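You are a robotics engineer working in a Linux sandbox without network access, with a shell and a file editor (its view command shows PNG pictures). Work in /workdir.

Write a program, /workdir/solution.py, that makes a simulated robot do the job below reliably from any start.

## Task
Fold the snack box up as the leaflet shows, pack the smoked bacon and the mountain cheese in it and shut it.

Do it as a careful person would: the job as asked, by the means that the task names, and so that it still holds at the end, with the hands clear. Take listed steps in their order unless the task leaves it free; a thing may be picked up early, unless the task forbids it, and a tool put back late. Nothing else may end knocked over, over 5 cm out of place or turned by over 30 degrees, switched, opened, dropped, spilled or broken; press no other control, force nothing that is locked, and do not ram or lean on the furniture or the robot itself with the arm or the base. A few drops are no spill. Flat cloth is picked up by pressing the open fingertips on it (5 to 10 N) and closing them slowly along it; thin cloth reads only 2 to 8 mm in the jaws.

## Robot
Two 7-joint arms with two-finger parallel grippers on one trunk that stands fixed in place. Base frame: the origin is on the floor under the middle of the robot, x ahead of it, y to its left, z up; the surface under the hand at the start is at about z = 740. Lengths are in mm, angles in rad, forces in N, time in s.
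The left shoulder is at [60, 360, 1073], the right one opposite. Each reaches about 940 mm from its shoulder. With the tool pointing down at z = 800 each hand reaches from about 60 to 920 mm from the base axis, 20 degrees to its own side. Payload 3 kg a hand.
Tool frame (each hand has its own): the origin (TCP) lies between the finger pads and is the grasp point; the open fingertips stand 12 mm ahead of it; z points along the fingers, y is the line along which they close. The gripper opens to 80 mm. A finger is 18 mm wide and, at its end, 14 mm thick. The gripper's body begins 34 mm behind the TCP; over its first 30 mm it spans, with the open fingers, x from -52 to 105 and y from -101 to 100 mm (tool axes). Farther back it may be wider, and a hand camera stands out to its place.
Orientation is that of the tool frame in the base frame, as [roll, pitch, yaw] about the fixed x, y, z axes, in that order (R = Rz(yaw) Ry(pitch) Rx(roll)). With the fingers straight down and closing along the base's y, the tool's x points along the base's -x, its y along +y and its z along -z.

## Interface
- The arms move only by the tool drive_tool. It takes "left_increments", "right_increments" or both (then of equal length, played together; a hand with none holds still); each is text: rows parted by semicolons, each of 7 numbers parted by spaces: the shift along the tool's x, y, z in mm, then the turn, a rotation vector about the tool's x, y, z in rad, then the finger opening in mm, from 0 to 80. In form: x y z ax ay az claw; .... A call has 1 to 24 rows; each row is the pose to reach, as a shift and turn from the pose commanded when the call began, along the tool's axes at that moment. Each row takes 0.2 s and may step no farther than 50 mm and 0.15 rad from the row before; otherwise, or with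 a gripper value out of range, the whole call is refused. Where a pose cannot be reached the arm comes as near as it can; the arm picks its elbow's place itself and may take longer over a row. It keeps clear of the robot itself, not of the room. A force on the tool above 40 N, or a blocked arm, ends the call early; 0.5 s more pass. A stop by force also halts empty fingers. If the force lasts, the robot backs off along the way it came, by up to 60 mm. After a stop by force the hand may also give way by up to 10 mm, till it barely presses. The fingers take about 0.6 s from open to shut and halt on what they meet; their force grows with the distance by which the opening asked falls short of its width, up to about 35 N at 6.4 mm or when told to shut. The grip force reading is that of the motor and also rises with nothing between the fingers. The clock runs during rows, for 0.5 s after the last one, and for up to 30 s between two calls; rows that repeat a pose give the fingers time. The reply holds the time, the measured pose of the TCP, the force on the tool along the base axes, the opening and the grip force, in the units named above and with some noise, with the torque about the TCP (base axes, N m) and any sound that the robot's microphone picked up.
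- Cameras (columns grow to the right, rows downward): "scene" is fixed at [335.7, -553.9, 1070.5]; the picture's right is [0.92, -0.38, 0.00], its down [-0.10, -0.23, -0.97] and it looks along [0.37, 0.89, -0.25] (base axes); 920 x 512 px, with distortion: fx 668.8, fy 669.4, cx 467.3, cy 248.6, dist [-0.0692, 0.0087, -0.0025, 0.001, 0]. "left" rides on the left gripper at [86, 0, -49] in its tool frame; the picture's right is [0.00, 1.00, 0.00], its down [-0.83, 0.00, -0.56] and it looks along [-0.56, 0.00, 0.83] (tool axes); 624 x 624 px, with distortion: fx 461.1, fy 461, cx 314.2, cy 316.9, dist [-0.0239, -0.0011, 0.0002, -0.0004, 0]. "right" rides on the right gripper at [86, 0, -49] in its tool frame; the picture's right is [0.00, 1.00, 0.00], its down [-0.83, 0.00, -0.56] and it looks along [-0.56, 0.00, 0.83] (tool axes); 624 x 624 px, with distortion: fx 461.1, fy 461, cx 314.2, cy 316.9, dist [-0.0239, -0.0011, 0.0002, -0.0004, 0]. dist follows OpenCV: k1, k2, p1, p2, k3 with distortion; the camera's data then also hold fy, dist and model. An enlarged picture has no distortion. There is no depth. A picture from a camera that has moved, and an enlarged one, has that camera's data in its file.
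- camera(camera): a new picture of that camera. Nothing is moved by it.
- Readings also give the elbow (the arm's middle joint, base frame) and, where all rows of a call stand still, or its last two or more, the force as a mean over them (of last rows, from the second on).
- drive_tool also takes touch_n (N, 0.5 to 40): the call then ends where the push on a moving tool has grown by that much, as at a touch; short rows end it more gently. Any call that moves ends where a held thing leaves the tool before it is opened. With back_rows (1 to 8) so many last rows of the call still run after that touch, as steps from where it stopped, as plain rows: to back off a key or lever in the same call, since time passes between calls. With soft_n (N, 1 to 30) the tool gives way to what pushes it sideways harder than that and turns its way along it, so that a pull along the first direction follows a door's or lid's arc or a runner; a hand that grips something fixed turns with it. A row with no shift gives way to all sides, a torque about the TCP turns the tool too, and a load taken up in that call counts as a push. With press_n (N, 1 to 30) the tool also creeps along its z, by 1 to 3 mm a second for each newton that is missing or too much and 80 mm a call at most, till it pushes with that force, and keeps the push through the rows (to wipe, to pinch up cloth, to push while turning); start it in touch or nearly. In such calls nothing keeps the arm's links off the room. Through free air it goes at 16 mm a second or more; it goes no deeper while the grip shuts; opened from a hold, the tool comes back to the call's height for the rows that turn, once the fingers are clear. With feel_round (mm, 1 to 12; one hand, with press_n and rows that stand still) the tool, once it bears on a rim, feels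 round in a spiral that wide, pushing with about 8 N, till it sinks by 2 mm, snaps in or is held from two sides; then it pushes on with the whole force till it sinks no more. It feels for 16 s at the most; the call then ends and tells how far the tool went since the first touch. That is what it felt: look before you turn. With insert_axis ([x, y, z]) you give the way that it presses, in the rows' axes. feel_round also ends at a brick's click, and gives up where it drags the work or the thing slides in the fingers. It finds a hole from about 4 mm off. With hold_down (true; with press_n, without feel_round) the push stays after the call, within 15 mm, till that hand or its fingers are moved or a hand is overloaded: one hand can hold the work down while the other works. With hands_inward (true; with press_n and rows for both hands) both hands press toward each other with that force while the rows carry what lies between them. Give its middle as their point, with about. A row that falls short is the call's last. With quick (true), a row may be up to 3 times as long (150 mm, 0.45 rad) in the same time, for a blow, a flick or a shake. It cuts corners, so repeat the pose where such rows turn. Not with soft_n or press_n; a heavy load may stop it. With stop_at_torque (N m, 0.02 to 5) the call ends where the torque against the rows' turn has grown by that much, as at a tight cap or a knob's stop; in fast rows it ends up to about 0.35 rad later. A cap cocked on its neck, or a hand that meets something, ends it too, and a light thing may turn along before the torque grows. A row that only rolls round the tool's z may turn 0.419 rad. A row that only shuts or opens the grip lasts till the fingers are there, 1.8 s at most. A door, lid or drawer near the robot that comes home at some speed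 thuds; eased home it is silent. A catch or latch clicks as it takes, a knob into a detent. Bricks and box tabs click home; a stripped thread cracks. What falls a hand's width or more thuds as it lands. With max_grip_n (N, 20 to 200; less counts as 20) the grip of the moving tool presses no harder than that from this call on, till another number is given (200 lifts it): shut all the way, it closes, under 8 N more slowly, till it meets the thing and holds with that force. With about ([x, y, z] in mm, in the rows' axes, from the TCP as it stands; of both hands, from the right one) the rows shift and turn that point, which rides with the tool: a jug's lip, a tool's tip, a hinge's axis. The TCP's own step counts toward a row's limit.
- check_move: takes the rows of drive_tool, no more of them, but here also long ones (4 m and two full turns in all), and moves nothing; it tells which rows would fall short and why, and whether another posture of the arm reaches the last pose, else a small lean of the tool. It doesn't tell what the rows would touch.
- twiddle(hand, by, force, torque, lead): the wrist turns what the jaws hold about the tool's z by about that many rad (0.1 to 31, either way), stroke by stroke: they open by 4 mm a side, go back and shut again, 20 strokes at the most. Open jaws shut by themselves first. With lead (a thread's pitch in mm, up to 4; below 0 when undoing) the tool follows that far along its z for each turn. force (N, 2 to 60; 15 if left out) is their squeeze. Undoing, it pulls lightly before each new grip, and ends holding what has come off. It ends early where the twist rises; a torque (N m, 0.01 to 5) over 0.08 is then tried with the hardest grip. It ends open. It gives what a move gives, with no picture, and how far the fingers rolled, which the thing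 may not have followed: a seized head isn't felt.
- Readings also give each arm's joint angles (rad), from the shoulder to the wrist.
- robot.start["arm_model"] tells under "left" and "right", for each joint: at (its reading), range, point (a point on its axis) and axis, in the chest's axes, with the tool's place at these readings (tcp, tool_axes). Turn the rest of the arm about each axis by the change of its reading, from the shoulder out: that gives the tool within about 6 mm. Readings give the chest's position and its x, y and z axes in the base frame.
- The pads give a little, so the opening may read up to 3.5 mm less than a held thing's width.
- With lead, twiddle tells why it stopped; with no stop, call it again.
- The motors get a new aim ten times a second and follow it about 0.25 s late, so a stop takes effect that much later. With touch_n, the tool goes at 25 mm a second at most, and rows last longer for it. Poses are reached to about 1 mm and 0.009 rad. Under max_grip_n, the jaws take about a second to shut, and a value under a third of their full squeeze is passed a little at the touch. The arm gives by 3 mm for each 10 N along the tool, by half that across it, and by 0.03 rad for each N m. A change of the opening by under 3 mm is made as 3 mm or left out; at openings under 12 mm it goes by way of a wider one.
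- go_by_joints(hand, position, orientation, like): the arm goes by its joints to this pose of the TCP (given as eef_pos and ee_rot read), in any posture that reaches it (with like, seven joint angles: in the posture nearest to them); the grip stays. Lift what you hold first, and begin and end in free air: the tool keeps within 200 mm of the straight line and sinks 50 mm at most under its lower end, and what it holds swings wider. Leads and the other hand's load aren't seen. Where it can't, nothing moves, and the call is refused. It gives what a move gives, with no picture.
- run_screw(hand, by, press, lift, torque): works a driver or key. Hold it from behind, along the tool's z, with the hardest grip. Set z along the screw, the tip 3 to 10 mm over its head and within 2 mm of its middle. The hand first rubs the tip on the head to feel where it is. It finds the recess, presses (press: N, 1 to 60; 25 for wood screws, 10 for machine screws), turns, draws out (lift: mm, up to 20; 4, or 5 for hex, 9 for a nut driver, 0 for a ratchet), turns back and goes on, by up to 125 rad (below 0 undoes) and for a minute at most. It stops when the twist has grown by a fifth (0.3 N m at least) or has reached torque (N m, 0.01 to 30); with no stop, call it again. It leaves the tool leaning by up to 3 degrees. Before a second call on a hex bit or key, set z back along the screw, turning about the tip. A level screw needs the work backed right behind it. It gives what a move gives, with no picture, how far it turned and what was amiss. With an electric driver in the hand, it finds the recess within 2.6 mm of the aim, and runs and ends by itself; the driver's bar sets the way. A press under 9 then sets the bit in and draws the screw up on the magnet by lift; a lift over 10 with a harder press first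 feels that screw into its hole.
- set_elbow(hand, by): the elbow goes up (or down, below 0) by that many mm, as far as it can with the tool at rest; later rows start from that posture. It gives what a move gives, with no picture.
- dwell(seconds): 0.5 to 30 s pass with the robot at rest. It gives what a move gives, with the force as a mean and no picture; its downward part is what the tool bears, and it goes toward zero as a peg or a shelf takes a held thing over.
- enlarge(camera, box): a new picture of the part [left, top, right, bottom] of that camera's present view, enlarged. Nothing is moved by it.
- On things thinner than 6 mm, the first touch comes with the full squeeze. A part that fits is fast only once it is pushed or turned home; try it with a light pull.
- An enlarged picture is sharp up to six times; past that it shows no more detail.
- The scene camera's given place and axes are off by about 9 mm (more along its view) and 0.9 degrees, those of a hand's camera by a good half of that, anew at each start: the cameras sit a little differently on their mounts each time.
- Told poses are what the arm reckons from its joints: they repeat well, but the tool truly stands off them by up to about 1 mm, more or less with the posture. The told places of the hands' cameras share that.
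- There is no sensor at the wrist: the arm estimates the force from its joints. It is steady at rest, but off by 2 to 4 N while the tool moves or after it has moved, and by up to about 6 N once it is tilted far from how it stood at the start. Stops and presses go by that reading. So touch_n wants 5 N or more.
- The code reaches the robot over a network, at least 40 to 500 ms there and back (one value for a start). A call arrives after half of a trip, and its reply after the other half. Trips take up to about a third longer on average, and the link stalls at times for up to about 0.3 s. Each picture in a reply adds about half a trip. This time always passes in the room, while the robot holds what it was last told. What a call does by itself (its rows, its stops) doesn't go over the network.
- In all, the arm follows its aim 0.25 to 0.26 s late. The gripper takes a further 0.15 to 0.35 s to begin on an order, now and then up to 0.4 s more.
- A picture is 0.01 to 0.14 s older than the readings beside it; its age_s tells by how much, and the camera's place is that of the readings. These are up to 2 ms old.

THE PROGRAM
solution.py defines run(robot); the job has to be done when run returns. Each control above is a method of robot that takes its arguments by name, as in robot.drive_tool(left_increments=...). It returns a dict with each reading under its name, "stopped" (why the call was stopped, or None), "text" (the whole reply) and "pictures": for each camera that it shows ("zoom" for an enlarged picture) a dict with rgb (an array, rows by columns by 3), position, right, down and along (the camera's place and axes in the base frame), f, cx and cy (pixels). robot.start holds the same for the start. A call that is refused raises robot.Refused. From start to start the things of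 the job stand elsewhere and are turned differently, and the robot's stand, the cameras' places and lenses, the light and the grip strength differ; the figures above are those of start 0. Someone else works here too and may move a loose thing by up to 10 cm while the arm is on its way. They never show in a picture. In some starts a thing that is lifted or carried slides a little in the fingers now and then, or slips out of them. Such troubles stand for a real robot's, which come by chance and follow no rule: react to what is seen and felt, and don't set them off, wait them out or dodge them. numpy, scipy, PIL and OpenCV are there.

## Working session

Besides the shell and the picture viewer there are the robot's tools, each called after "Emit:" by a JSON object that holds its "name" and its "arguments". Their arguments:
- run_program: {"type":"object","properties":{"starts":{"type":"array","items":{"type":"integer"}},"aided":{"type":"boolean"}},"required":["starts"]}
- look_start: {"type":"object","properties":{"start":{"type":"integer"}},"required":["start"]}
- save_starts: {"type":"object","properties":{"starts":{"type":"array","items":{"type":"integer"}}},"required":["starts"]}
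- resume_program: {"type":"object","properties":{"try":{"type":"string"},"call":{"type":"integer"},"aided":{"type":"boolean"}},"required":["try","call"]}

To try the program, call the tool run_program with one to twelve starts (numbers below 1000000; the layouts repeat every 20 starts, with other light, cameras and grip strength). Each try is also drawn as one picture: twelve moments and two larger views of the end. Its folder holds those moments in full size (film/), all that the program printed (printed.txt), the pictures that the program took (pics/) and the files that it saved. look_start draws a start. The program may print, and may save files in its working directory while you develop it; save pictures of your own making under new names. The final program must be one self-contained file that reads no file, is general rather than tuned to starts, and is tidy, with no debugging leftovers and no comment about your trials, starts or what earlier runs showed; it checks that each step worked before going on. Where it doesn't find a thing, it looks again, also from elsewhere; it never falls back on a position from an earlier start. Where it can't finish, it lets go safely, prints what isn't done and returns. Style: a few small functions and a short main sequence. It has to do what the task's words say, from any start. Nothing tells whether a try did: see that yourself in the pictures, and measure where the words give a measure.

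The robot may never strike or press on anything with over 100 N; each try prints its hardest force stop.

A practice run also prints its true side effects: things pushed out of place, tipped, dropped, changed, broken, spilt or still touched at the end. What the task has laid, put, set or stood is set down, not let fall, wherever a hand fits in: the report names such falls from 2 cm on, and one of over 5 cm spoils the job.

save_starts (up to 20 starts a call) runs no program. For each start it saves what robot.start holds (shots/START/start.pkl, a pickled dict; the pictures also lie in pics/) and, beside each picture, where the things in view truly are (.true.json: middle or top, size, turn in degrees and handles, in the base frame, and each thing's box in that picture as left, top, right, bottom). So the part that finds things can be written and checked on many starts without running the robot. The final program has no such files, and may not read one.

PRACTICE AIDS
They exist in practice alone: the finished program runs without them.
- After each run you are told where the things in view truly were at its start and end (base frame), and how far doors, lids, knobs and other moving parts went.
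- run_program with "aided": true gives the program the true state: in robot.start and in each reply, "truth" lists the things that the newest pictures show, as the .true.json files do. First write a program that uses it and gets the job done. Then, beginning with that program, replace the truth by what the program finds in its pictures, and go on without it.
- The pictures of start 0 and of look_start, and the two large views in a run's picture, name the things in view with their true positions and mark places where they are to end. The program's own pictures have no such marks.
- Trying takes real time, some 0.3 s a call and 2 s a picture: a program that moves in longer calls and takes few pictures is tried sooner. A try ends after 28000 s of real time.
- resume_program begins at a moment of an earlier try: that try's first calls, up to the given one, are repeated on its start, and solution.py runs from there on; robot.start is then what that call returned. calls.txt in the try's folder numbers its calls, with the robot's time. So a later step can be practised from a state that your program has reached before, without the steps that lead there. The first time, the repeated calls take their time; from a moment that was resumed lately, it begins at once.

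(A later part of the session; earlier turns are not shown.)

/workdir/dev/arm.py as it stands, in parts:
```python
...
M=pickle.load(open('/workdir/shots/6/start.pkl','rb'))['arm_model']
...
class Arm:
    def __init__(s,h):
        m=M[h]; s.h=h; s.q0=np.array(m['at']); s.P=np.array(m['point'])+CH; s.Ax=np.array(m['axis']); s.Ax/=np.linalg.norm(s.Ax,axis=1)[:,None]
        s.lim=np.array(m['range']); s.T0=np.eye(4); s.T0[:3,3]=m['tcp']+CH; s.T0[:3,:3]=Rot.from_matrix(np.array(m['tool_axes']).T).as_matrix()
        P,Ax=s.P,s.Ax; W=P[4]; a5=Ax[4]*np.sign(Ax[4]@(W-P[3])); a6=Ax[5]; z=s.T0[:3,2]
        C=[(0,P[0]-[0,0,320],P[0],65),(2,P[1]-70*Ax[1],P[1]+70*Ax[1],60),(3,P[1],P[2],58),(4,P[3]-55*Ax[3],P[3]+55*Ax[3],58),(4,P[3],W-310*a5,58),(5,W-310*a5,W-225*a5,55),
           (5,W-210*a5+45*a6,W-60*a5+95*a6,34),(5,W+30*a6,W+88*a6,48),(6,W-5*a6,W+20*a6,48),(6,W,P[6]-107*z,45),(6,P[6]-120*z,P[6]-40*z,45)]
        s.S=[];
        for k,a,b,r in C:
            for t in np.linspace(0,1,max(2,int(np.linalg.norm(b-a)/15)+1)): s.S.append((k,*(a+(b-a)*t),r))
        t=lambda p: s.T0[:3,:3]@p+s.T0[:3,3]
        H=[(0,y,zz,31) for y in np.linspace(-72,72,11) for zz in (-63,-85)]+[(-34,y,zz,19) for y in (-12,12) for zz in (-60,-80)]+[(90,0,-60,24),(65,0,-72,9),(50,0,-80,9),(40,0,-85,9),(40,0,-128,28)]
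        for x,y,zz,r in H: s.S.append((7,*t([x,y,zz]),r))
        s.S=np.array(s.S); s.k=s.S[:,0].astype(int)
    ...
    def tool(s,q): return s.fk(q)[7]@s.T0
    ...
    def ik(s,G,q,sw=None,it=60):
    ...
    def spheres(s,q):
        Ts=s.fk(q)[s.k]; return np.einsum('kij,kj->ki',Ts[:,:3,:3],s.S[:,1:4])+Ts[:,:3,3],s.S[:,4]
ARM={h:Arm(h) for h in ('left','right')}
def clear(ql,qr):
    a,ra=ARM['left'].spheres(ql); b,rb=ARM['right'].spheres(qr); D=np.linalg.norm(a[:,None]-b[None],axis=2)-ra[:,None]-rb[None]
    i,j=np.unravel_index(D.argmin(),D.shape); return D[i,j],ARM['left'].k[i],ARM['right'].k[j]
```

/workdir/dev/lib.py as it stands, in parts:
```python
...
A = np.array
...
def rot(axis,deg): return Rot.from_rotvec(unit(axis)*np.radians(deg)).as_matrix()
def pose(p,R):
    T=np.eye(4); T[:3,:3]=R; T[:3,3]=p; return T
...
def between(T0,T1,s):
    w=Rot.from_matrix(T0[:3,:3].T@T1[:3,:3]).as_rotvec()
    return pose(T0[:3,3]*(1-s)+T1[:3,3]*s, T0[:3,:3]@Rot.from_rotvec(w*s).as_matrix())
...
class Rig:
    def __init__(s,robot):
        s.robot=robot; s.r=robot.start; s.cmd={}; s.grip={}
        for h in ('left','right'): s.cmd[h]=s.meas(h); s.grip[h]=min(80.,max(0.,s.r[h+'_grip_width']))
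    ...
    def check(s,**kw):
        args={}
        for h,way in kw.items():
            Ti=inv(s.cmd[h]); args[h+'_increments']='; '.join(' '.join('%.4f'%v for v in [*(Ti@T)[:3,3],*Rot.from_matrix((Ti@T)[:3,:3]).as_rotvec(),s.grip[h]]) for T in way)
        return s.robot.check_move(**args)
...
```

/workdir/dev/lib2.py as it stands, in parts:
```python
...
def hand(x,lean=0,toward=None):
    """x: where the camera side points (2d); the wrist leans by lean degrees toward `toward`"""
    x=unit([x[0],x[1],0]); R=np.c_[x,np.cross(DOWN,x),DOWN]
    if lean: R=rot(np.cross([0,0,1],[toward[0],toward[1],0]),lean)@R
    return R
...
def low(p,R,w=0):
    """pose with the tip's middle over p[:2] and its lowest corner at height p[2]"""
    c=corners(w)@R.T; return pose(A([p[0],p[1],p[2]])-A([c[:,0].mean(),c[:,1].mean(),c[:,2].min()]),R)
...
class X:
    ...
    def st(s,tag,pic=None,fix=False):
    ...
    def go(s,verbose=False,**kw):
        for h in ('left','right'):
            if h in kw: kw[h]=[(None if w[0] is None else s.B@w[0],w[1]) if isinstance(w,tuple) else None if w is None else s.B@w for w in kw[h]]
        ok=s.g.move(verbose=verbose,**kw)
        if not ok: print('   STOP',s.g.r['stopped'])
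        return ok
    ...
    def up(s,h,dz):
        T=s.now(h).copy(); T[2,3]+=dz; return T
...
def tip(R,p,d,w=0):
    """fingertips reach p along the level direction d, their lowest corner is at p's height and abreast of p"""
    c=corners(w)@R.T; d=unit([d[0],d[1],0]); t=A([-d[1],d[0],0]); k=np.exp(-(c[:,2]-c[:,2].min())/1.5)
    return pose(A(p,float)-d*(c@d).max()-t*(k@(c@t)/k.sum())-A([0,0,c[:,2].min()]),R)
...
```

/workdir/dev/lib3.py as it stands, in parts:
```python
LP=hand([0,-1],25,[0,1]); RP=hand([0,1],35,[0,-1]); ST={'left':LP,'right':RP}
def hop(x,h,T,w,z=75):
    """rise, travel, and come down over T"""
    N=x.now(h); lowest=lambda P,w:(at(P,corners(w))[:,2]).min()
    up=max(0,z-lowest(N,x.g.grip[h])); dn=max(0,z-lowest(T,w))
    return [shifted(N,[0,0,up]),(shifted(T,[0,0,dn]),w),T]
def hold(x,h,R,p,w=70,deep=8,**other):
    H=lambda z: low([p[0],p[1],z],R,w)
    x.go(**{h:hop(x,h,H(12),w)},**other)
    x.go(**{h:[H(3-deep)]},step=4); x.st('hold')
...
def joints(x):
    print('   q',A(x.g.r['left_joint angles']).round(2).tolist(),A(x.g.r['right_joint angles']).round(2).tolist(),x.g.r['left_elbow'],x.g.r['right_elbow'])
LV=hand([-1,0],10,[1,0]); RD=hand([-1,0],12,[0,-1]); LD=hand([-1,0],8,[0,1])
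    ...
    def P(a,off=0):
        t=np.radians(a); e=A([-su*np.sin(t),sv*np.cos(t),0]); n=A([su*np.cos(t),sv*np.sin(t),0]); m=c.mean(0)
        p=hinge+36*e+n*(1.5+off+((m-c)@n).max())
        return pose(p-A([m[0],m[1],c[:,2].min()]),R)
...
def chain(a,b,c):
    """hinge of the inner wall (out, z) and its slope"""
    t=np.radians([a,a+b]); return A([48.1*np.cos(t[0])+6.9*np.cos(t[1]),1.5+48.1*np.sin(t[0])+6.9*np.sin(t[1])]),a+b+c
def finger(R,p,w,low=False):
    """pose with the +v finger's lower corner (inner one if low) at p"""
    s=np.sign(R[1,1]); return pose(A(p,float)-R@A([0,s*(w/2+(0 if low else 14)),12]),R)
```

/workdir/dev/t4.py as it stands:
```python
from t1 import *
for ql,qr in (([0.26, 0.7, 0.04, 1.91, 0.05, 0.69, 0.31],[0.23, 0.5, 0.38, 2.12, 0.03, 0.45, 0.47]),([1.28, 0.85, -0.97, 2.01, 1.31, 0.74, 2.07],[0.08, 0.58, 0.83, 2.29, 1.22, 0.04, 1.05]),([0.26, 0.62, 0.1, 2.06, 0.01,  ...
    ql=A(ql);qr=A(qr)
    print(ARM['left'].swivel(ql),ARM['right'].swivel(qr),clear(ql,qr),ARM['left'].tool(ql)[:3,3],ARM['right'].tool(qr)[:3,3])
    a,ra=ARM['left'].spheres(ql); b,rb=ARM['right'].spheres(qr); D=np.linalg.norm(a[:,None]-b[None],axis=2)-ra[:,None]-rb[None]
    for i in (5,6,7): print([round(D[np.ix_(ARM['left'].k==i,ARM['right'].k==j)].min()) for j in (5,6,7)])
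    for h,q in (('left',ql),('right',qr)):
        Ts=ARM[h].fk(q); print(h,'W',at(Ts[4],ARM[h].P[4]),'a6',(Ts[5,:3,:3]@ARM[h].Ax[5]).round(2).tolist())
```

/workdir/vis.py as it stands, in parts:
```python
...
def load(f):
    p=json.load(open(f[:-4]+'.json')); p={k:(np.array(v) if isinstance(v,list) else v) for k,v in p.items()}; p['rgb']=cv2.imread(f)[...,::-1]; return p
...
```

View /workdir/view/m.png

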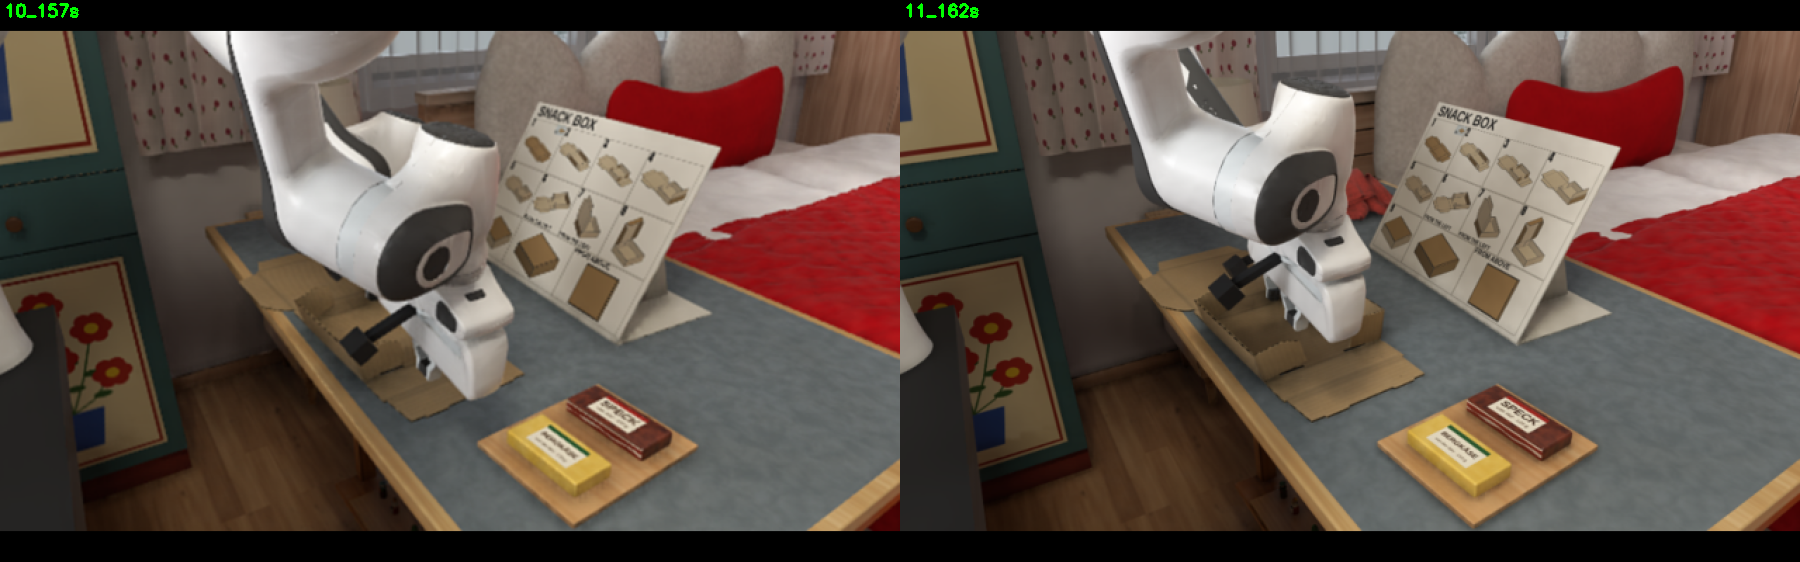

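```bash
cd /workdir; cat > dev/e8.py <<'EOF'
import re
def run(robot):
    x=X(robot)
    L=low([0,60,8],hand([-1,0]),80)
    x.go(left=hop(x,'left',L,80),right=[low([0,-250,100],RD)]); joints(x)
    first=True
    for name,R in (('D0',hand([-1,0])),('D12',RD),('D28',hand([-1,0],28,[0,-1])),('RP',RP)):
        for u in (-120,-60,0,60,120):
            o=[]
            for z in (20,60,100,160):
                vs=np.arange(-200,30,10)
                r=x.g.check(right=[x.B@pose([u,v,z],R) for v in vs])
                if first: print(r['text']); first=False
                m=re.search(r'row (\d+): the arm would meet',r['text'])
                o.append(vs[int(m.group(1))-1] if m else r['text'][:0] or None)
            print(name,u,[None if v is None else int(v) for v in o])
EOF
cat dev/lib.py dev/lib2.py dev/lib3.py dev/e8.py > solution.py
```

```text
(no output)
```

Emit:
{"name": "resume_program", "arguments": {"try": "026_start6", "call": 50, "aided": true}}

```text
start 6: the program ran to its end; ended at 173 s after 81 calls; force stops 0; side effects: none; picture: runs/029_start6/film.png
truly, at the start (base frame, mm): snack box middle [680.0, 127.0, 741.0], turned 0.0 degrees; smoked bacon middle [702.0, -226.0, 757.0], turned -87.0 degrees; snack box inside top [680.0, 129.0, 743.0], turned 0.0 degrees; mountain cheese middle [610.0, -231.0, 757.0], turned -87.0 degrees; snack box left back ear middle [564.0, 247.0, 741.0], turned to 0.0 degrees (shut 90.0, open 0.0); snack box left side middle [565.0, 127.0, 741.0], turned to 0.0 degrees (shut 90.0, open 0.0); snack box back wall middle [680.0, 248.0, 741.0], turned to -0.0 degrees (shut 90.0, open 0.0); snack box left lid wing middle [573.0, 366.0, 741.0], turned to 0.0 degrees (shut 90.0, open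 0.0); picnic board middle [656.0, -228.0, 744.0], turned -87.0 degrees; snack box lid middle [679.0, 364.0, 741.0], turned to 0.0 degrees (shut 90.0, open 0.0); snack box left front ear middle [566.0, 4.0, 741.0], turned to -0.0 degrees (shut 90.0, open 0.0); snack box inner wall middle [682.0, -48.0, 741.0], turned to 0.0 degrees (shut 90.0, open 0.0); snack box right back ear middle [795.0, 248.0, 741.0], turned to 0.0 degrees (shut 90.0, open 0.0); snack box front wall middle [681.0, 7.0, 741.0], turned to -0.0 degrees (shut 90.0, open 0.0); snack box wall top middle [681.0, -21.0, 741.0], turned to -0.0 degrees (shut 90.0, open 0.0); snack box right side middle [796.0, 128.0, 741.0], turned to 0.0 degrees (shut 90.0, open 0.0)
truly, at the end (base frame, mm): snack box middle [583.0, 118.0, 742.0], turned 3.0 degrees; smoked bacon middle [702.0, -226.0, 757.0], turned -87.0 degrees; snack box inside top [583.0, 120.0, 743.0], turned 3.0 degrees; mountain cheese middle [610.0, -231.0, 757.0], turned -87.0 degrees; snack box back wall middle [576.0, 238.0, 742.0], turned to -0.0 degrees (shut 90.0, open 0.0); snack box left back ear middle [505.0, 210.0, 772.0], turned to 83.0 degrees (shut 90.0, open 0.0); snack box right back ear middle [650.0, 216.0, 772.0], turned to 88.2 degrees (shut 90.0, open 0.0); snack box left side middle [485.0, 112.0, 765.0], turned to 73.6 degrees (shut 90.0, open 0.0); snack box right side middle [682.0, 124.0, 765.0], turned to 72.9 degrees (shut 90.0, open 0.0); snack box inner wall middle [594.0, -57.0, 741.0], turned to 0.2 degrees (shut 90.0, open 0.0); snack box wall top middle [592.0, -30.0, 742.0], turned to -0.2 degrees (shut 90.0, open 0.0); picnic board middle [656.0, -228.0, 744.0], turned -87.0 degrees; snack box front wall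 middle [591.0, -3.0, 742.0], turned to 0.0 degrees (shut 90.0, open 0.0); snack box right front ear middle [660.0, 25.0, 773.0], turned to 82.0 degrees (shut 90.0, open 0.0); snack box left front ear middle [519.0, 15.0, 773.0], turned to 78.5 degrees (shut 90.0, open 0.0); snack box lid middle [569.0, 354.0, 741.0], turned to 0.0 degrees (shut 90.0, open 0.0)
truly, parts that move: snack box left back ear turns from 90 (shut) to 0 (open) degrees: 0 at the start, 0 to 83 on the way, 83 at the end; snack box left side turns from 90 (shut) to 0 (open) degrees: 0 at the start, 0 to 73.6 on the way, 73.6 at the end; snack box back wall turns from 90 (shut) to 0 (open) degrees: -0 at the start, -0 to -0 on the way, -0 at the end; snack box left lid wing turns from 90 (shut) to 0 (open) degrees: 0 at the start, 0 to 0 on the way, 0 at the end; snack box lid turns from 90 (shut) to 0 (open) degrees: 0 at the start, 0 to 0 on the way, 0 at the end; snack box left front ear turns from 90 (shut) to 0 (open) degrees: -0 at the start, -0 to 78.5 on the way, 78.5 at the end; snack box inner wall turns from 90 (shut) to 0 (open) degrees: 0 at the start, 0 to 0.2 on the way, 0.2 at the end; snack box right back ear turns from 90 (shut) to 0 (open) degrees: 0 at the start, 0 to 88.2 on the way, 88.2 at the end
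  137 start {'right back ear': 88, 'left front ear': 78, 'right front ear': 82, 'right side': 73, 'left back ear': 83, 'left side': 74} [583.3 117.8] 3.0 tilt 0 [ 1.1 -0.6 -1. ] [0.8 1.7 2.1]
   q [0.33, 0.58, 0.0, 2.18, -0.0, 0.38, 0.4] [-0.05, 0.45, 0.42, 2.14, 0.05, 0.52, 0.22] [288.8, 280.8, 1292.0] [267.0, -337.0, 1323.9]
right hand would fall short: row 14, 15, 16, 17, 18, 19, 20, 21, 22, 23 (row 14: the arm would meet the other arm; short by 8.0 mm and 0.0 rad; no clear posture reaches the last pose from here; it does with the tool turned by [0.524, 0.035, 0.0] rad about the base axes)
D0 -120 [-70, -100, -130, -130]
D0 -60 [-60, -60, -100, -120]
D0 0 [-30, -80, -80, -80]
D0 60 [-30, -20, -50, -50]
D0 120 [-20, -20, -10, None]
D12 -120 [-30, -90, -110, -120]
D12 -60 [-30, -30, -90, -110]
D12 0 [10, -60, -70, -70]
D12 60 [10, -20, -40, -30]
D12 120 [20, 20, 20, 20]
D28 -120 [20, -70, -80, -90]
D28 -60 [None, -30, -70, -80]
D28 0 [10, -30, -50, -50]
D28 60 [None, 0, -20, -10]
D28 120 [None, None, None, None]
RP -120 [None, -50, -80, -70]
RP -60 [None, 0, -60, -40]
RP 0 [20, -30, -30, -30]
RP 60 [None, None, None, 20]
RP 120 [None, None, None, None]
```

```bash
cd /workdir/dev; sed -i 's/a6=Ax\[5\]; z=/a6=Ax[5]*(-1 if h=="left" else 1); z=/' arm.py; python t4.py | grep -v W; cat > t5.py <<'EOF'
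from t1 import *
exec(open('/workdir/dev/lib3.py').read())
B=pose([583.3,117.8,740],rot([0,0,1],3)); ql=A([0.33, 0.58, 0.0, 2.18, -0.0, 0.38, 0.4]); q0=A([-0.05, 0.45, 0.42, 2.14, 0.05, 0.52, 0.22])
D={'D0':(hand([-1,0]),[[-70, -100, -130, -130],[-60, -60, -100, -120],[-30, -80, -80, -80],[-30, -20, -50, -50],[-20, -20, -10, None]]),
'D28':(hand([-1,0],28,[0,-1]),[[20, -70, -80, -90],[None, -30, -70, -80],[10, -30, -50, -50],[None, 0, -20, -10]])}
a,ra=ARM['left'].spheres(ql)
for n,(R,t) in D.items():
    for u,row in zip((-120,-60,0,60,120),t):
        o=[]
        for z,v in zip((20,60,100,160),row):
            if v is None: o.append('-'); continue
            qr,e=ARM['right'].ik(B@pose([u,v-5,z],R),q0,-12); b,rb=ARM['right'].spheres(qr); M=np.linalg.norm(a[:,None]-b[None],axis=2)-ra[:,None]-rb[None]
            o.append(' '.join('%4d'%M[np.ix_(ARM['left'].k==i,ARM['right'].k==j)].min() for i,j in ((5,5),(5,6),(6,5),(6,6),(5,7),(6,7),(7,7))))
        print(n,u,' | '.join(o))
EOF
python t5.py
```

```text
1.4919053950197407 -10.281643037104073 (np.float64(2.714119320287054), np.int64(5), np.int64(7)) [619.1 181.  754.6] [540.6  -3.7 840.7]
[89, 61, 3]
[163, 128, 65]
[236, 145, 78]
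-38.489691967748364 -24.04315991086212 (np.float64(2.1622602156782165), np.int64(5), np.int64(5)) [640.3 146.1 831.9] [417.1  63.7 826. ]
[2, 76, 92]
[79, 110, 80]
[177, 129, 59]
3.378292320522214 -33.428356340195954 (np.float64(20.4292759768706), np.int64(5), np.int64(5)) [574.7 157.3 759.4] [464.5  57.  790.5]
[20, 62, 29]
[88, 122, 59]
[159, 107, 24]
D0 -120   72   -2  139   63   44   70   17 |   98   27  165   93   15   62   54 |  118   58  192  123    9   71   83 |  128   74  210  134    0   65  108
D0 -60   23    3   90   52   37   23    0 |   26    4   92   52   14    8    1 |   58   39  132   89    4   38   26 |   89   74  170  117    8   55   78
D0 0  -38   13   28    9   43  -14  -60 |   13   59   76   59   54    2  -42 |   22   59   88   59   44    1   -3 |   45   75  119   70   31    1   55
D0 60  -29   38   14   25   87    9  -20 |  -22   38   12   17   69  -12  -15 |   17   72   51   43   56    0   20 |   42  102   86   56   38    0   69
D0 120    3   73  -22   37  134   47  -21 |   22   79  -16   41  111   32  -18 |   38   88   -1   46   87   15    7 | -
D28 -120  -18    4   31   63   19   30  -10 |   18   68   93  132    9   66   71 |   50   73  129  138   -2   59   86 |   96   92  183  154    0   65  120
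D28 -60 - |  -14   36   55   85    4   13    4 |   34   72  108  123    7   45   47 |   77   90  157  137    9   54   95
D28 0  -52    3    2   35   61  -29  -57 |   -1   40   50   74   50  -10  -25 |   31   72   88   94   45    9   19 |   61   93  128   99   30    9   71
D28 60 - |    7   45   22   57   77   -6  -13 |   41   71   57   75   59    5   18 |   62   96   92   72   31    0   63
```

```bash
cd /workdir
cat > dev/lays.py <<'EOF'
import json,glob,numpy as np
EDGE=[490,335,425,475,350,435,470,395,305,465,400,405,325,455,355,420,420,505,405,310]
def things(k):
    T={}
    for f in sorted(glob.glob('/workdir/shots/%d/pics/*.true.json'%k)):
        j=json.load(open(f))
        for t in (j if isinstance(j,list) else j.get('things',j.get('truth'))): T[t['name']]=t
    return T
if __name__=='__main__':
    for k in range(20):
        T=things(k); b=T.get('picnic board'); s=T.get('snack box'); l=T.get('leaflet')
        f=lambda t: '-' if t is None else '%4.0f %4.0f %4.0f'%(*t['centre'][:2],t['yaw'])
        print(k,EDGE[k],'| box',f(s),'| board',f(b),b and b['size'],'| leaf',f(l),'| bacon',f(T.get('smoked bacon')),'| cheese',f(T.get('mountain cheese')))
EOF
python dev/lays.py
```

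```text
0 490 | box  634  247  -27 | board  666  -73  -94 [150.0, 190.0, 8.0] | leaf - | bacon  712  -77  -94 | cheese  620  -70  -94
1 335 | box  527  232   21 | board  541 -163  -37 [150.0, 190.0, 8.0] | leaf - | bacon  569 -127  -37 | cheese  513 -200  -37
2 425 | box  618  142  -12 | board  602 -180   94 [150.0, 190.0, 8.0] | leaf - | bacon  556 -183   94 | cheese  648 -176   94
3 475 | box  662  243   53 | board  639 -105   -4 [150.0, 190.0, 8.0] | leaf - | bacon  642  -59   -4 | cheese  637 -151   -4
4 350 | box  559  274   10 | board  577  -71  -80 [150.0, 190.0, 8.0] | leaf - | bacon  622  -63  -80 | cheese  532  -79  -80
5 435 | box  683   46    5 | board  648 -279  -86 [150.0, 190.0, 8.0] | leaf - | bacon  694 -275  -86 | cheese  602 -282  -86
6 470 | box  680  127    0 | board  656 -228  -87 [150.0, 190.0, 8.0] | leaf - | bacon  702 -226  -87 | cheese  610 -231  -87
7 395 | box  584   38  -19 | board  695 -263  -84 [150.0, 190.0, 8.0] | leaf - | bacon  741 -258  -84 | cheese  650 -268  -84
8 305 | box  484  273   31 | board  499  -52 -103 [150.0, 190.0, 8.0] | leaf  784  251  -93 | bacon  544  -63 -103 | cheese  454  -42 -103
9 465 | box  728   54    5 | board  719 -271   95 [150.0, 190.0, 8.0] | leaf - | bacon  674 -275   95 | cheese  765 -267   95
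10 400 | box  586  232   -6 | board  629 -110  -87 [150.0, 190.0, 8.0] | leaf - | bacon  675 -107  -87 | cheese  583 -112  -87
11 405 | box  611   36   -7 | board  611 -267  -76 [150.0, 190.0, 8.0] | leaf - | bacon  656 -256  -76 | cheese  567 -278  -76
12 325 | box  546   71   -4 | board  507 -264  -91 [150.0, 190.0, 8.0] | leaf  832    0  -80 | bacon  553 -264  -91 | cheese  461 -263  -91
13 455 | box  621  120  -22 | board  669 -213  -85 [150.0, 190.0, 8.0] | leaf - | bacon  715 -209  -85 | cheese  623 -217  -85
14 355 | box  550  113   33 | board  571 -174  -92 [150.0, 190.0, 8.0] | leaf  869  158 -102 | bacon  617 -175  -92 | cheese  525 -173  -92
15 420 | box  609   96    9 | board  624 -206  -91 [150.0, 190.0, 8.0] | leaf - | bacon  670 -207  -91 | cheese  578 -205  -91
16 420 | box  634  102   -4 | board  598 -217  -98 [150.0, 190.0, 8.0] | leaf  918  111  -94 | bacon  644 -223  -98 | cheese  553 -210  -98
17 505 | box  679  139   15 | board  783 -177   88 [150.0, 190.0, 8.0] | leaf - | bacon  737 -176   88 | cheese  829 -179   88
18 405 | box  583  186   25 | board  664 -129 -102 [150.0, 190.0, 8.0] | leaf - | bacon  709 -139 -102 | cheese  619 -119 -102
19 310 | box  507  193   16 | board  627 -101  -90 [150.0, 190.0, 8.0] | leaf - | bacon  673 -101  -90 | cheese  581 -102  -90
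```

```bash
cd /workdir/dev; cat > t6.py <<'EOF'
from t1 import *
exec(open('/workdir/dev/lib3.py').read())
from lays import *
def place(k):
    b=things(k)['picnic board']; P=A([[sx*75,sy*95] for sx in (-1,1) for sy in (-1,1)])@rot([0,0,1],b['yaw'])[:2,:2].T+b['centre'][:2]
    return EDGE[k]+105,P[:,1].max()+245
PL={k:place(k) for k in (0,3,17,8,4,9,12,6)}
def seed(h,T):
    a=ARM[h]; d=T[:2,3]-a.P[0][:2]; s=-1 if h=='left' else 1; q=a.q0.copy(); q[0]=s*np.arctan2(d[1],d[0]); q[2]=0; q[1]=.5; q[3]=2.1; q[5]=.5; q[4]=0
    return q
def solve(h,T,sw=None):
    a=ARM[h]; best=None; sw={'left':3,'right':-15}[h] if sw is None else sw
    for d in (0,1.5,-1.5,-3):
        q=seed(h,T); q[6]=d; T0=a.tool(q)
        for s in (.33,.66,1): q,e=a.ik(between(T0,T,s),q,sw,25)
        if best is None or e<best[1]: best=q,e
        if e<1: break
    return best
def test(name,L,R,pl=PL,sw=(None,None)):
    o=[]
    for n,b in pl.items():
        B=pose([b[0],b[1],740],np.eye(3)); ql,el=solve('left',B@L,sw[0]); qr,er=solve('right',B@R,sw[1]); c=clear(ql,qr)
        o.append('%4.0f(%d%d)'%c if el+er<2 else ' F%s%-5.0f'%('L' if el>er else 'R',el+er))
    print(name.ljust(20),' '.join(o))
if __name__=='__main__':
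    print({k:np.round(v).tolist() for k,v in PL.items()})
    D0=hand([-1,0])
    test('far 0',tip(LP,[143,20,0],[-1,0]),low([-50,-20,0],RP,80))
    test('far 90',tip(LP,[90,20,36],[-1,0]),low([-50,-20,0],RP,80))
    test('far top',tip(LP,[60,20,26],[-1,0]),low([-50,-20,0],RP,80))
    R5=rot([0,-1,0],5)@RP
    test('near 0',low([-10,42,0],LV,80),tip(R5,[-143,-55,-6],[1,0]))
    test('near 90',low([-10,42,0],LV,80),tip(R5,[-90,-55,36],[1,0]))
    test('near top',low([-10,42,0],LV,80),tip(R5,[-60,-55,26],[1,0]))
    for u in (-60,60): test('fear %d'%u,low([-10,120,0],LV,80),low([u,-62,27],RD))
    for u in (-60,60): test('bear %d'%u,low([u,62,27],LD),low([0,-150,0],RP,80))
    test('fear far',low([-10,120,0],LV,80),low([125,-130,27],RD))
    for vh in (45,125):
        L=low([0,vh,0],D0,80)
        test('%d D0 0'%vh,L,tip(D0,[-49,-200,0],[0,1]))
        for u in (-49,49):
          for roll in (12,28):
            R=hand([-1,0],roll,[0,-1])
            test('%d r%d u%d 60'%(vh,roll,u),L,tip(R,[u,-140,88],[0,1]))
            test('%d r%d u%d hi'%(vh,roll,u),L,tip(R,[u,-90,95],[0,1]))
            test('%d r%d u%d mid'%(vh,roll,u),L,tip(R,[u,-52,55],[0,1]))
EOF
time python t6.py
```

```text
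{0: [595.0, 253.0], 3: [580.0, 240.0], 17: [610.0, 146.0], 8: [410.0, 287.0], 4: [455.0, 264.0], 9: [570.0, 57.0], 12: [430.0, 58.0], 6: [575.0, 97.0]}
far 0                  62(77)   62(77)   62(77)   62(77)   62(77)   58(55)   27(55)   62(77)
far 90                 33(77)   33(77)   33(77)   33(77)   33(77)   25(55)   -7(55)   33(77)
far top                 8(77)    8(77)    8(77)    8(77)    8(77)    1(55)  -25(55)    8(77)
near 0                 38(55)   20(55)   -5(55)   17(56)   -6(55)   -5(55)   28(56)  -13(55)
near 90                15(77)   15(77)  -10(55)  -36(55)  -29(55)   -5(55)   15(77)  -13(55)
near top                1(77)    1(77)  -17(55)  -39(55)  -34(55)  -13(55)    1(77)  -18(55)
fear -60               26(57)   27(77)   27(77)   27(77)   27(77)   27(77)   27(77)   27(77)
fear 60                17(77)   17(77)   17(77)   18(77)   18(77)   17(77)   18(77)   17(77)
bear -60               78(77)   78(77)   78(77)   55(55)   64(55)   78(77)   78(77)   78(77)
bear 60                78(77)   78(77)   78(77)   57(55)   64(55)   78(77)   78(77)   78(77)
fear far              104(55)  107(55)  108(55)  110(77)  110(77)  110(77)  110(77)  110(77)
45 D0 0                63(77)   63(77)   63(77)   63(77)   63(77)   63(77)   63(77)   63(77)
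45 r12 u-49 60         22(57)   26(57)   42(57)   58(77)   52(57)   58(77)   58(77)   55(57)
45 r12 u-49 hi        -14(57)  -10(57)    4(57)   30(67)   13(57)   22(57)   30(67)   16(57)
45 r12 u-49 mid        -5(57)   -3(57)   -2(77)   -2(77)   -2(77)   -2(77)   -2(77)   -2(77)
45 r28 u-49 60         40(57)   45(57)   60(57)   84(77)   70(57)   81(57)   84(77)   74(57)
45 r28 u-49 hi         -0(57)    4(57)   19(57)   53(67)   28(57)   38(57)   53(67)   31(57)
45 r28 u-49 mid        -7(57)   -4(57)    8(57)   17(77)   16(57)   17(77)   17(77)   17(77)
45 r12 u49 60          58(77)   58(77)   58(77)   58(77)   58(77)   58(77)   58(77)   58(77)
45 r12 u49 hi          30(67)   30(67)   30(67)   30(67)   30(67)   30(67)   30(67)   30(67)
45 r12 u49 mid         -1(67)   -2(67)   -1(67)   -1(67)   -1(67)   -2(67)   -1(67)   -2(67)
45 r28 u49 60          84(77)   84(77)   84(77)   84(77)   84(77)   84(77)   84(77)   84(77)
45 r28 u49 hi          53(67)   53(67)   53(67)   53(67)   53(67)   53(67)   53(67)   53(67)
45 r28 u49 mid         17(77)   17(77)   17(77)   17(77)   17(77)   17(77)   17(77)   17(77)
125 D0 0              139(77)  139(77)  139(77)  139(77)  139(77)  139(77)  139(77)  139(77)
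125 r12 u-49 60        76(57)   80(57)   97(57)  118(77)  100(57)  118(77)  118(77)  111(57)
125 r12 u-49 hi        29(57)   33(57)   51(57)   79(57)   54(57)   73(57)   82(77)   65(57)
125 r12 u-49 mid       11(57)   15(57)   31(57)   32(77)   32(77)   32(77)   32(77)   32(77)
125 r28 u-49 60        96(57)  100(57)  118(57)  146(77)  121(57)  140(57)  146(77)  132(57)
125 r28 u-49 hi        48(57)   52(57)   70(57)   99(57)   73(57)   93(57)  110(77)   84(57)
125 r28 u-49 mid       29(57)   33(57)   49(57)   58(77)   52(57)   58(77)   58(77)   58(77)
125 r12 u49 60        118(77)  118(77)  118(77)  118(77)  118(77)  118(77)  118(77)  118(77)
125 r12 u49 hi         82(77)   82(77)   82(77)   82(77)   82(77)   82(77)   82(77)   82(77)
125 r12 u49 mid        32(77)   32(77)   32(77)   32(77)   32(77)   32(77)   32(77)   32(77)
125 r28 u49 60        143(57)  146(77)  146(77)  146(77)  146(77)  146(77)  146(77)  146(77)
125 r28 u49 hi        107(57)  110(77)  110(77)  110(77)  110(77)  110(77)  110(77)  110(77)
125 r28 u49 mid        58(77)   58(77)   58(77)   58(77)   58(77)   58(77)   58(77)   58(77)
real	0m5.899s
user	0m6.047s
sys	0m0.048s
```

```bash
cd /workdir/dev; cat > t7.py <<'EOF'
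from t6 import *
R5=rot([0,-1,0],5)@RP; D0=hand([-1,0])
for sw in ((3,-35),(25,-15),(25,-35),(40,-45)):
    print(sw)
    test('far top',tip(LP,[60,25,26],[-1,0]),low([-50,-25,0],RP,80),sw=sw)
    test('near 0',low([-10,42,0],LV,80),tip(R5,[-143,-55,-6],[1,0]),sw=sw)
    test('near 90',low([-10,42,0],LV,80),tip(R5,[-90,-55,36],[1,0]),sw=sw)
    test('near top',low([-10,42,0],LV,80),tip(R5,[-60,-55,26],[1,0]),sw=sw)
    test('near top2',low([-10,50,0],LV,80),tip(R5,[-60,-65,26],[1,0]),sw=sw)
EOF
time python t7.py
```

```text
(3, -35)
far top               FR59     FR69      14(77)   14(77)   14(77)   14(77)   14(77)   14(77)
near 0                 50(77)   50(77)   50(77)   50(77)   50(77)   50(77)  FR28      50(77)
near 90                15(77)   15(77)   15(77)   15(77)   15(77)   15(77)   15(77)   15(77)
near top                1(77)    1(77)  FR30       1(77)    1(77)    1(77)    1(77)    1(77)
near top2              18(77)   18(77)  FR35      18(77)   18(77)   18(77)   18(77)   18(77)
(25, -15)
far top                14(77)   14(77)   14(77)   14(77)   14(77)    9(55)   14(77)   13(55)
near 0                 44(55)   30(55)   20(55)   50(77)   50(77)   41(55)   50(77)   32(55)
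near 90                15(77)   15(77)   15(77)   15(77)   15(77)   15(77)   15(77)   15(77)
near top                1(77)    1(77)    1(77)    1(77)    1(77)    1(77)    1(77)    1(77)
near top2              18(77)   18(77)   18(77)   18(77)   18(77)   18(77)   18(77)   18(77)
(25, -35)
far top               FR59     FR69      14(77)   14(77)   14(77)   14(77)   14(77)   14(77)
near 0                 50(77)   50(77)   50(77)   50(77)   50(77)   50(77)  FR28      50(77)
near 90                15(77)   15(77)   15(77)   15(77)   15(77)   15(77)   15(77)   15(77)
near top                1(77)    1(77)  FR30       1(77)    1(77)    1(77)    1(77)    1(77)
near top2              18(77)   18(77)  FR35      18(77)   18(77)   18(77)   18(77)   18(77)
(40, -45)
far top               FR19      14(77)  FR43      14(77)   14(77)  FL33     FL6      FL7    
near 0                 50(77)   50(77)   50(77)   50(77)   50(77)   50(77)   50(77)   50(77)
near 90                15(77)   15(77)   15(77)   15(77)   15(77)   15(77)   15(77)   15(77)
near top                1(77)    1(77)    1(77)    1(77)    1(77)    1(77)    1(77)    1(77)
near top2              18(77)   18(77)   18(77)   18(77)   18(77)   18(77)   18(77)   18(77)
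real	0m13.978s
user	0m14.142s
sys	0m0.036s
```

```bash
cd /workdir; cat >> dev/lib3.py <<'EOF'
def roll(r): return hand([-1,0],r,[0,-1])
def front_lift(x,u=0,edge=46.5):
    def P(r,z,ro=0): return tip(roll(ro),[u,-96.5-r,z-28*np.sin(np.radians(ro))],[0,1])
    def Q(a,b,c,pre=3,z0=-4):
        h,s=chain(a,b,c); t=np.radians(s); ro=np.interp(s,[25,90],[0,25])
        if s<=90: return P(h[0]+edge*np.cos(t)-pre,max(z0+6 if z0<-2 else z0,min(h[1]+edge*np.sin(t)+z0-1.5,h[1]+34)),ro)
        return finger(roll(ro),[u,-96.5-(h[0]+34*np.cos(t)+(1.5-pre)*np.sin(t)),h[1]+34*np.sin(t)-(1.5-pre)*np.cos(t)],0)
    d=55+edge
    x.go(right=hop(x,'right',P(d+5,10),0))
    x.go(right=[P(d+5,-1),P(d-8,-1)],step=4); x.st('pushed')
    x.go(right=[Q(a,.15*a,.12*a,8,-1) for a in np.arange(2,17,2)]); x.st('first')
    x.go(right=[P(d+5,15),P(d+5,0),P(d-8,0)],step=5); x.st('again')
    for rng in (np.arange(2,31,2.5),np.arange(33,61,3),np.arange(64,93,4)):
        x.go(right=[Q(a,.15*a,.12*a,np.interp(a,[15,50],[8,3]),-6) for a in rng]); x.st('a %d'%rng[-1])
    x.go(right=[Q(92,s,s*.85) for s in (18,23,28)],step=5); x.st('s')
    return Q(92,28,28*.85)
EOF
cat > dev/e7.py <<'EOF'
def run(robot):
    x=X(robot)
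    x.go(right=[x.up('right',10),low([0,-215,80],roll(0))])
    hold(x,'left',hand([-1,0],6,[1,0]),(0,62),w=80,deep=8)
    front_lift(x)
    x.st('pic','scene'); joints(x)
EOF
cat dev/lib.py dev/lib2.py dev/lib3.py dev/e7.py > solution.py
```

```text
(no output)
```

Emit:
{"name": "resume_program", "arguments": {"try": "026_start6", "call": 50, "aided": true}}

```text
start 6: the program ran to its end; ended at 166 s after 12 calls; force stops 0; side effects: snack box is still touched; snack box back is still touched; picture: runs/030_start6/film.png
truly, at the start (base frame, mm): snack box middle [680.0, 127.0, 741.0], turned 0.0 degrees; smoked bacon middle [702.0, -226.0, 757.0], turned -87.0 degrees; snack box inside top [680.0, 129.0, 743.0], turned 0.0 degrees; mountain cheese middle [610.0, -231.0, 757.0], turned -87.0 degrees; snack box left back ear middle [564.0, 247.0, 741.0], turned to 0.0 degrees (shut 90.0, open 0.0); snack box left side middle [565.0, 127.0, 741.0], turned to 0.0 degrees (shut 90.0, open 0.0); snack box back wall middle [680.0, 248.0, 741.0], turned to -0.0 degrees (shut 90.0, open 0.0); snack box left lid wing middle [573.0, 366.0, 741.0], turned to 0.0 degrees (shut 90.0, open 0.0); picnic board middle [656.0, -228.0, 744.0], turned -87.0 degrees; snack box lid middle [679.0, 364.0, 741.0], turned to 0.0 degrees (shut 90.0, open 0.0); snack box left front ear middle [566.0, 4.0, 741.0], turned to -0.0 degrees (shut 90.0, open 0.0); snack box inner wall middle [682.0, -48.0, 741.0], turned to 0.0 degrees (shut 90.0, open 0.0); snack box right back ear middle [795.0, 248.0, 741.0], turned to 0.0 degrees (shut 90.0, open 0.0); snack box front wall middle [681.0, 7.0, 741.0], turned to -0.0 degrees (shut 90.0, open 0.0); snack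 box wall top middle [681.0, -21.0, 741.0], turned to -0.0 degrees (shut 90.0, open 0.0); snack box right side middle [796.0, 128.0, 741.0], turned to 0.0 degrees (shut 90.0, open 0.0)
truly, at the end (base frame, mm): snack box middle [586.0, 120.0, 741.0], turned 3.0 degrees; smoked bacon middle [702.0, -226.0, 757.0], turned -87.0 degrees; snack box inside top [586.0, 122.0, 743.0], turned 3.0 degrees; mountain cheese middle [610.0, -231.0, 757.0], turned -87.0 degrees; snack box back wall middle [578.0, 240.0, 741.0], turned to 0.0 degrees (shut 90.0, open 0.0); snack box right back ear middle [653.0, 218.0, 772.0], turned to 88.2 degrees (shut 90.0, open 0.0); snack box left back ear middle [507.0, 212.0, 772.0], turned to 83.0 degrees (shut 90.0, open 0.0); snack box left front ear middle [521.0, 17.0, 773.0], turned to 78.5 degrees (shut 90.0, open 0.0); snack box front wall middle [593.0, -1.0, 742.0], turned to 0.3 degrees (shut 90.0, open 0.0); snack box right front ear middle [662.0, 27.0, 773.0], turned to 82.0 degrees (shut 90.0, open 0.0); snack box wall top middle [595.0, -28.0, 742.0], turned to 3.9 degrees (shut 90.0, open 0.0); snack box right side middle [684.0, 126.0, 765.0], turned to 72.9 degrees (shut 90.0, open 0.0); snack box left side middle [487.0, 114.0, 765.0], turned to 73.6 degrees (shut 90.0, open 0.0); snack box inner wall middle [596.0, -55.0, 743.0], turned to -1.5 degrees (shut 90.0, open 0.0); snack box lid middle [572.0, 356.0, 741.0], turned to 0.0 degrees (shut 90.0, open 0.0); snack box right lid wing middle [677.0, 365.0, 742.0], turned to 0.1 degrees (shut 90.0, open 0.0)
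truly, parts that move: snack box left back ear turns from 90 (shut) to 0 (open) degrees: 0 at the start, 0 to 83 on the way, 83 at the end; snack box left side turns from 90 (shut) to 0 (open) degrees: 0 at the start, 0 to 73.6 on the way, 73.6 at the end; snack box back wall turns from 90 (shut) to 0 (open) degrees: -0 at the start, -0 to -0 on the way, 0 at the end; snack box left lid wing turns from 90 (shut) to 0 (open) degrees: 0 at the start, 0 to 0 on the way, 0 at the end; snack box lid turns from 90 (shut) to 0 (open) degrees: 0 at the start, 0 to 0 on the way, 0 at the end; snack box left front ear turns from 90 (shut) to 0 (open) degrees: -0 at the start, -0 to 78.5 on the way, 78.5 at the end; snack box inner wall turns from 90 (shut) to 0 (open) degrees: 0 at the start, -1.5 to 14.3 on the way, -1.5 at the end; snack box right back ear turns from 90 (shut) to 0 (open) degrees: 0 at the start, 0 to 88.2 on the way, 88.2 at the end
  137 start {'right back ear': 88, 'left front ear': 78, 'right front ear': 82, 'right side': 73, 'left back ear': 83, 'left side': 74} [583.3 117.8] 3.0 tilt 0 [ 1.1 -0.6 -1. ] [0.8 1.7 2.1]
  144 hold {'right back ear': 88, 'left back ear': 83, 'right side': 73, 'left side': 74, 'left front ear': 78, 'right front ear': 82} [584.  117.7] 3.0 tilt 0 [-6.3  1.  18.8] [-0.3  0.8  2.4]
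  149 pushed {'right back ear': 88, 'left back ear': 83, 'right side': 73, 'left side': 74, 'left front ear': 78, 'right front ear': 82} [584.4 118.4] 3.0 tilt 0 [-4.1  1.5 17.5] [ -1.  -15.5   8.7]
  151 first {'inner wall': 10, 'wall top': 11, 'right back ear': 88, 'left back ear': 83, 'front wall': 8, 'right side': 73, 'left side': 74, 'left front ear': 78, 'right front ear': 82} [585.1 119.6] 3.0 tilt 0 [-3.2  3.3 18.2] [  1.4 -10.4   4.9]
  155 again {'right back ear': 88, 'left back ear': 83, 'right side': 73, 'left side': 74, 'left front ear': 78, 'right front ear': 82} [585.1 119.6] 3.0 tilt 0 [-2.4  3.  17.8] [ -4.1 -13.2   7.5]
  158 a 29 {'inner wall': 14, 'wall top': 18, 'right back ear': 88, 'left back ear': 83, 'front wall': 14, 'right side': 73, 'left side': 74, 'left front ear': 78, 'right front ear': 82} [585.4 120.4] 3.0 tilt 0 [-1.6  3.9 16.7] [-1.2 -5.5  3.2]
  161 a 60 {'right back ear': 88, 'left back ear': 83, 'wall top': 4, 'left front ear': 78, 'right front ear': 82, 'right side': 73, 'left side': 74} [585.4 120.4] 3.0 tilt 0 [-1.7  3.9 16.9] [0.5 1.8 3.2]
  164 a 92 {'right back ear': 88, 'left back ear': 83, 'left front ear': 78, 'right front ear': 82, 'wall top': 4, 'right side': 73, 'left side': 74} [585.5 120. ] 3.0 tilt 0 [-1.8  2.7 17.4] [1.4 2.  2.2]
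  166 s {'right back ear': 88, 'left back ear': 83, 'left front ear': 78, 'right front ear': 82, 'wall top': 4, 'right side': 73, 'left side': 74} [585.6 119.7] 3.0 tilt 0 [-1.   2.9 16.4] [0.  1.2 2.1]
  166 pic {'right back ear': 88, 'left back ear': 83, 'left front ear': 78, 'right front ear': 82, 'wall top': 4, 'right side': 73, 'left side': 74} [585.6 119.7] 3.0 tilt 0 [-1.   2.9 16.4] [0.  1.2 2.1]
   q [0.29, 0.61, 0.04, 2.1, 0.03, 0.52, 0.35] [0.05, 0.74, 0.58, 1.93, 0.07, 0.37, 0.33] [298.0, 286.1, 1284.0] [323.0, -302.0, 1257.8]
```

```bash
cd /workdir; python - <<'EOF'
s=open('dev/lib3.py').read()
s=s[:s.index('def front_lift')]
s+='''def front_lift(x,u=0,edge=46.5):
    def P(r,z,ro=0): return tip(roll(ro),[u,-96.5-r,z-28*np.sin(np.radians(ro))],[0,1])
    def Q(a,b=None,lap=3):
        b=np.interp(a,[0,8,20,45,92],[0,10,17,24,32]) if b is None else b
        h,s=chain(a,b,.9*b); t=np.radians(s); ro=np.interp(s,[50,110],[0,25]); pre=np.interp(a,[0,20],[7,4])
        if s<=90: return P(h[0]+edge*np.cos(t)-pre,max(-1 if lap<5 else 3,h[1]+edge*np.sin(t)-lap),ro)
        r=edge-lap
        return finger(roll(ro),[u,-96.5-(h[0]+r*np.cos(t)+(1.5-pre)*np.sin(t)),h[1]+r*np.sin(t)-(1.5-pre)*np.cos(t)],0)
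    d=55+edge
    x.go(right=hop(x,'right',P(d+5,10),0))
    x.go(right=[P(d+5,-1),Q(0,lap=2.5)],step=4); x.st('pushed')
    x.go(right=[Q(a,lap=2.5) for a in np.arange(1,21,1.5)]); x.st('first')
    x.go(right=[P(d+5,30),P(d+5,4)],step=8); x.st('again')
    for rng in (np.arange(4,31,2),np.arange(33,61,3),np.arange(64,93,4)):
        x.go(right=[Q(a,lap=12) for a in rng],step=8); x.st('a %d'%rng[-1])
'''
open('dev/lib3.py','w').write(s)
EOF
cat > dev/e7.py <<'EOF'
def run(robot):
    x=X(robot)
    front_lift(x)
    x.st('pic','scene'); joints(x)
EOF
cat dev/lib.py dev/lib2.py dev/lib3.py dev/e7.py > solution.py; sed -i 's/^        s.robot=robot; s.r=robot.start; s.cmd={}; s.grip={}/&/' dev/lib.py; grep -n "" runs/030_start6/calls.txt | sed -n 50,56p
```

```text
50:50 136.6 s drive_tool
51:51 140.1 s drive_tool
52:52 142.3 s drive_tool
53:53 144.2 s drive_tool
54:54 146.5 s drive_tool
55:55 148.8 s drive_tool
56:56 151.4 s drive_tool
```

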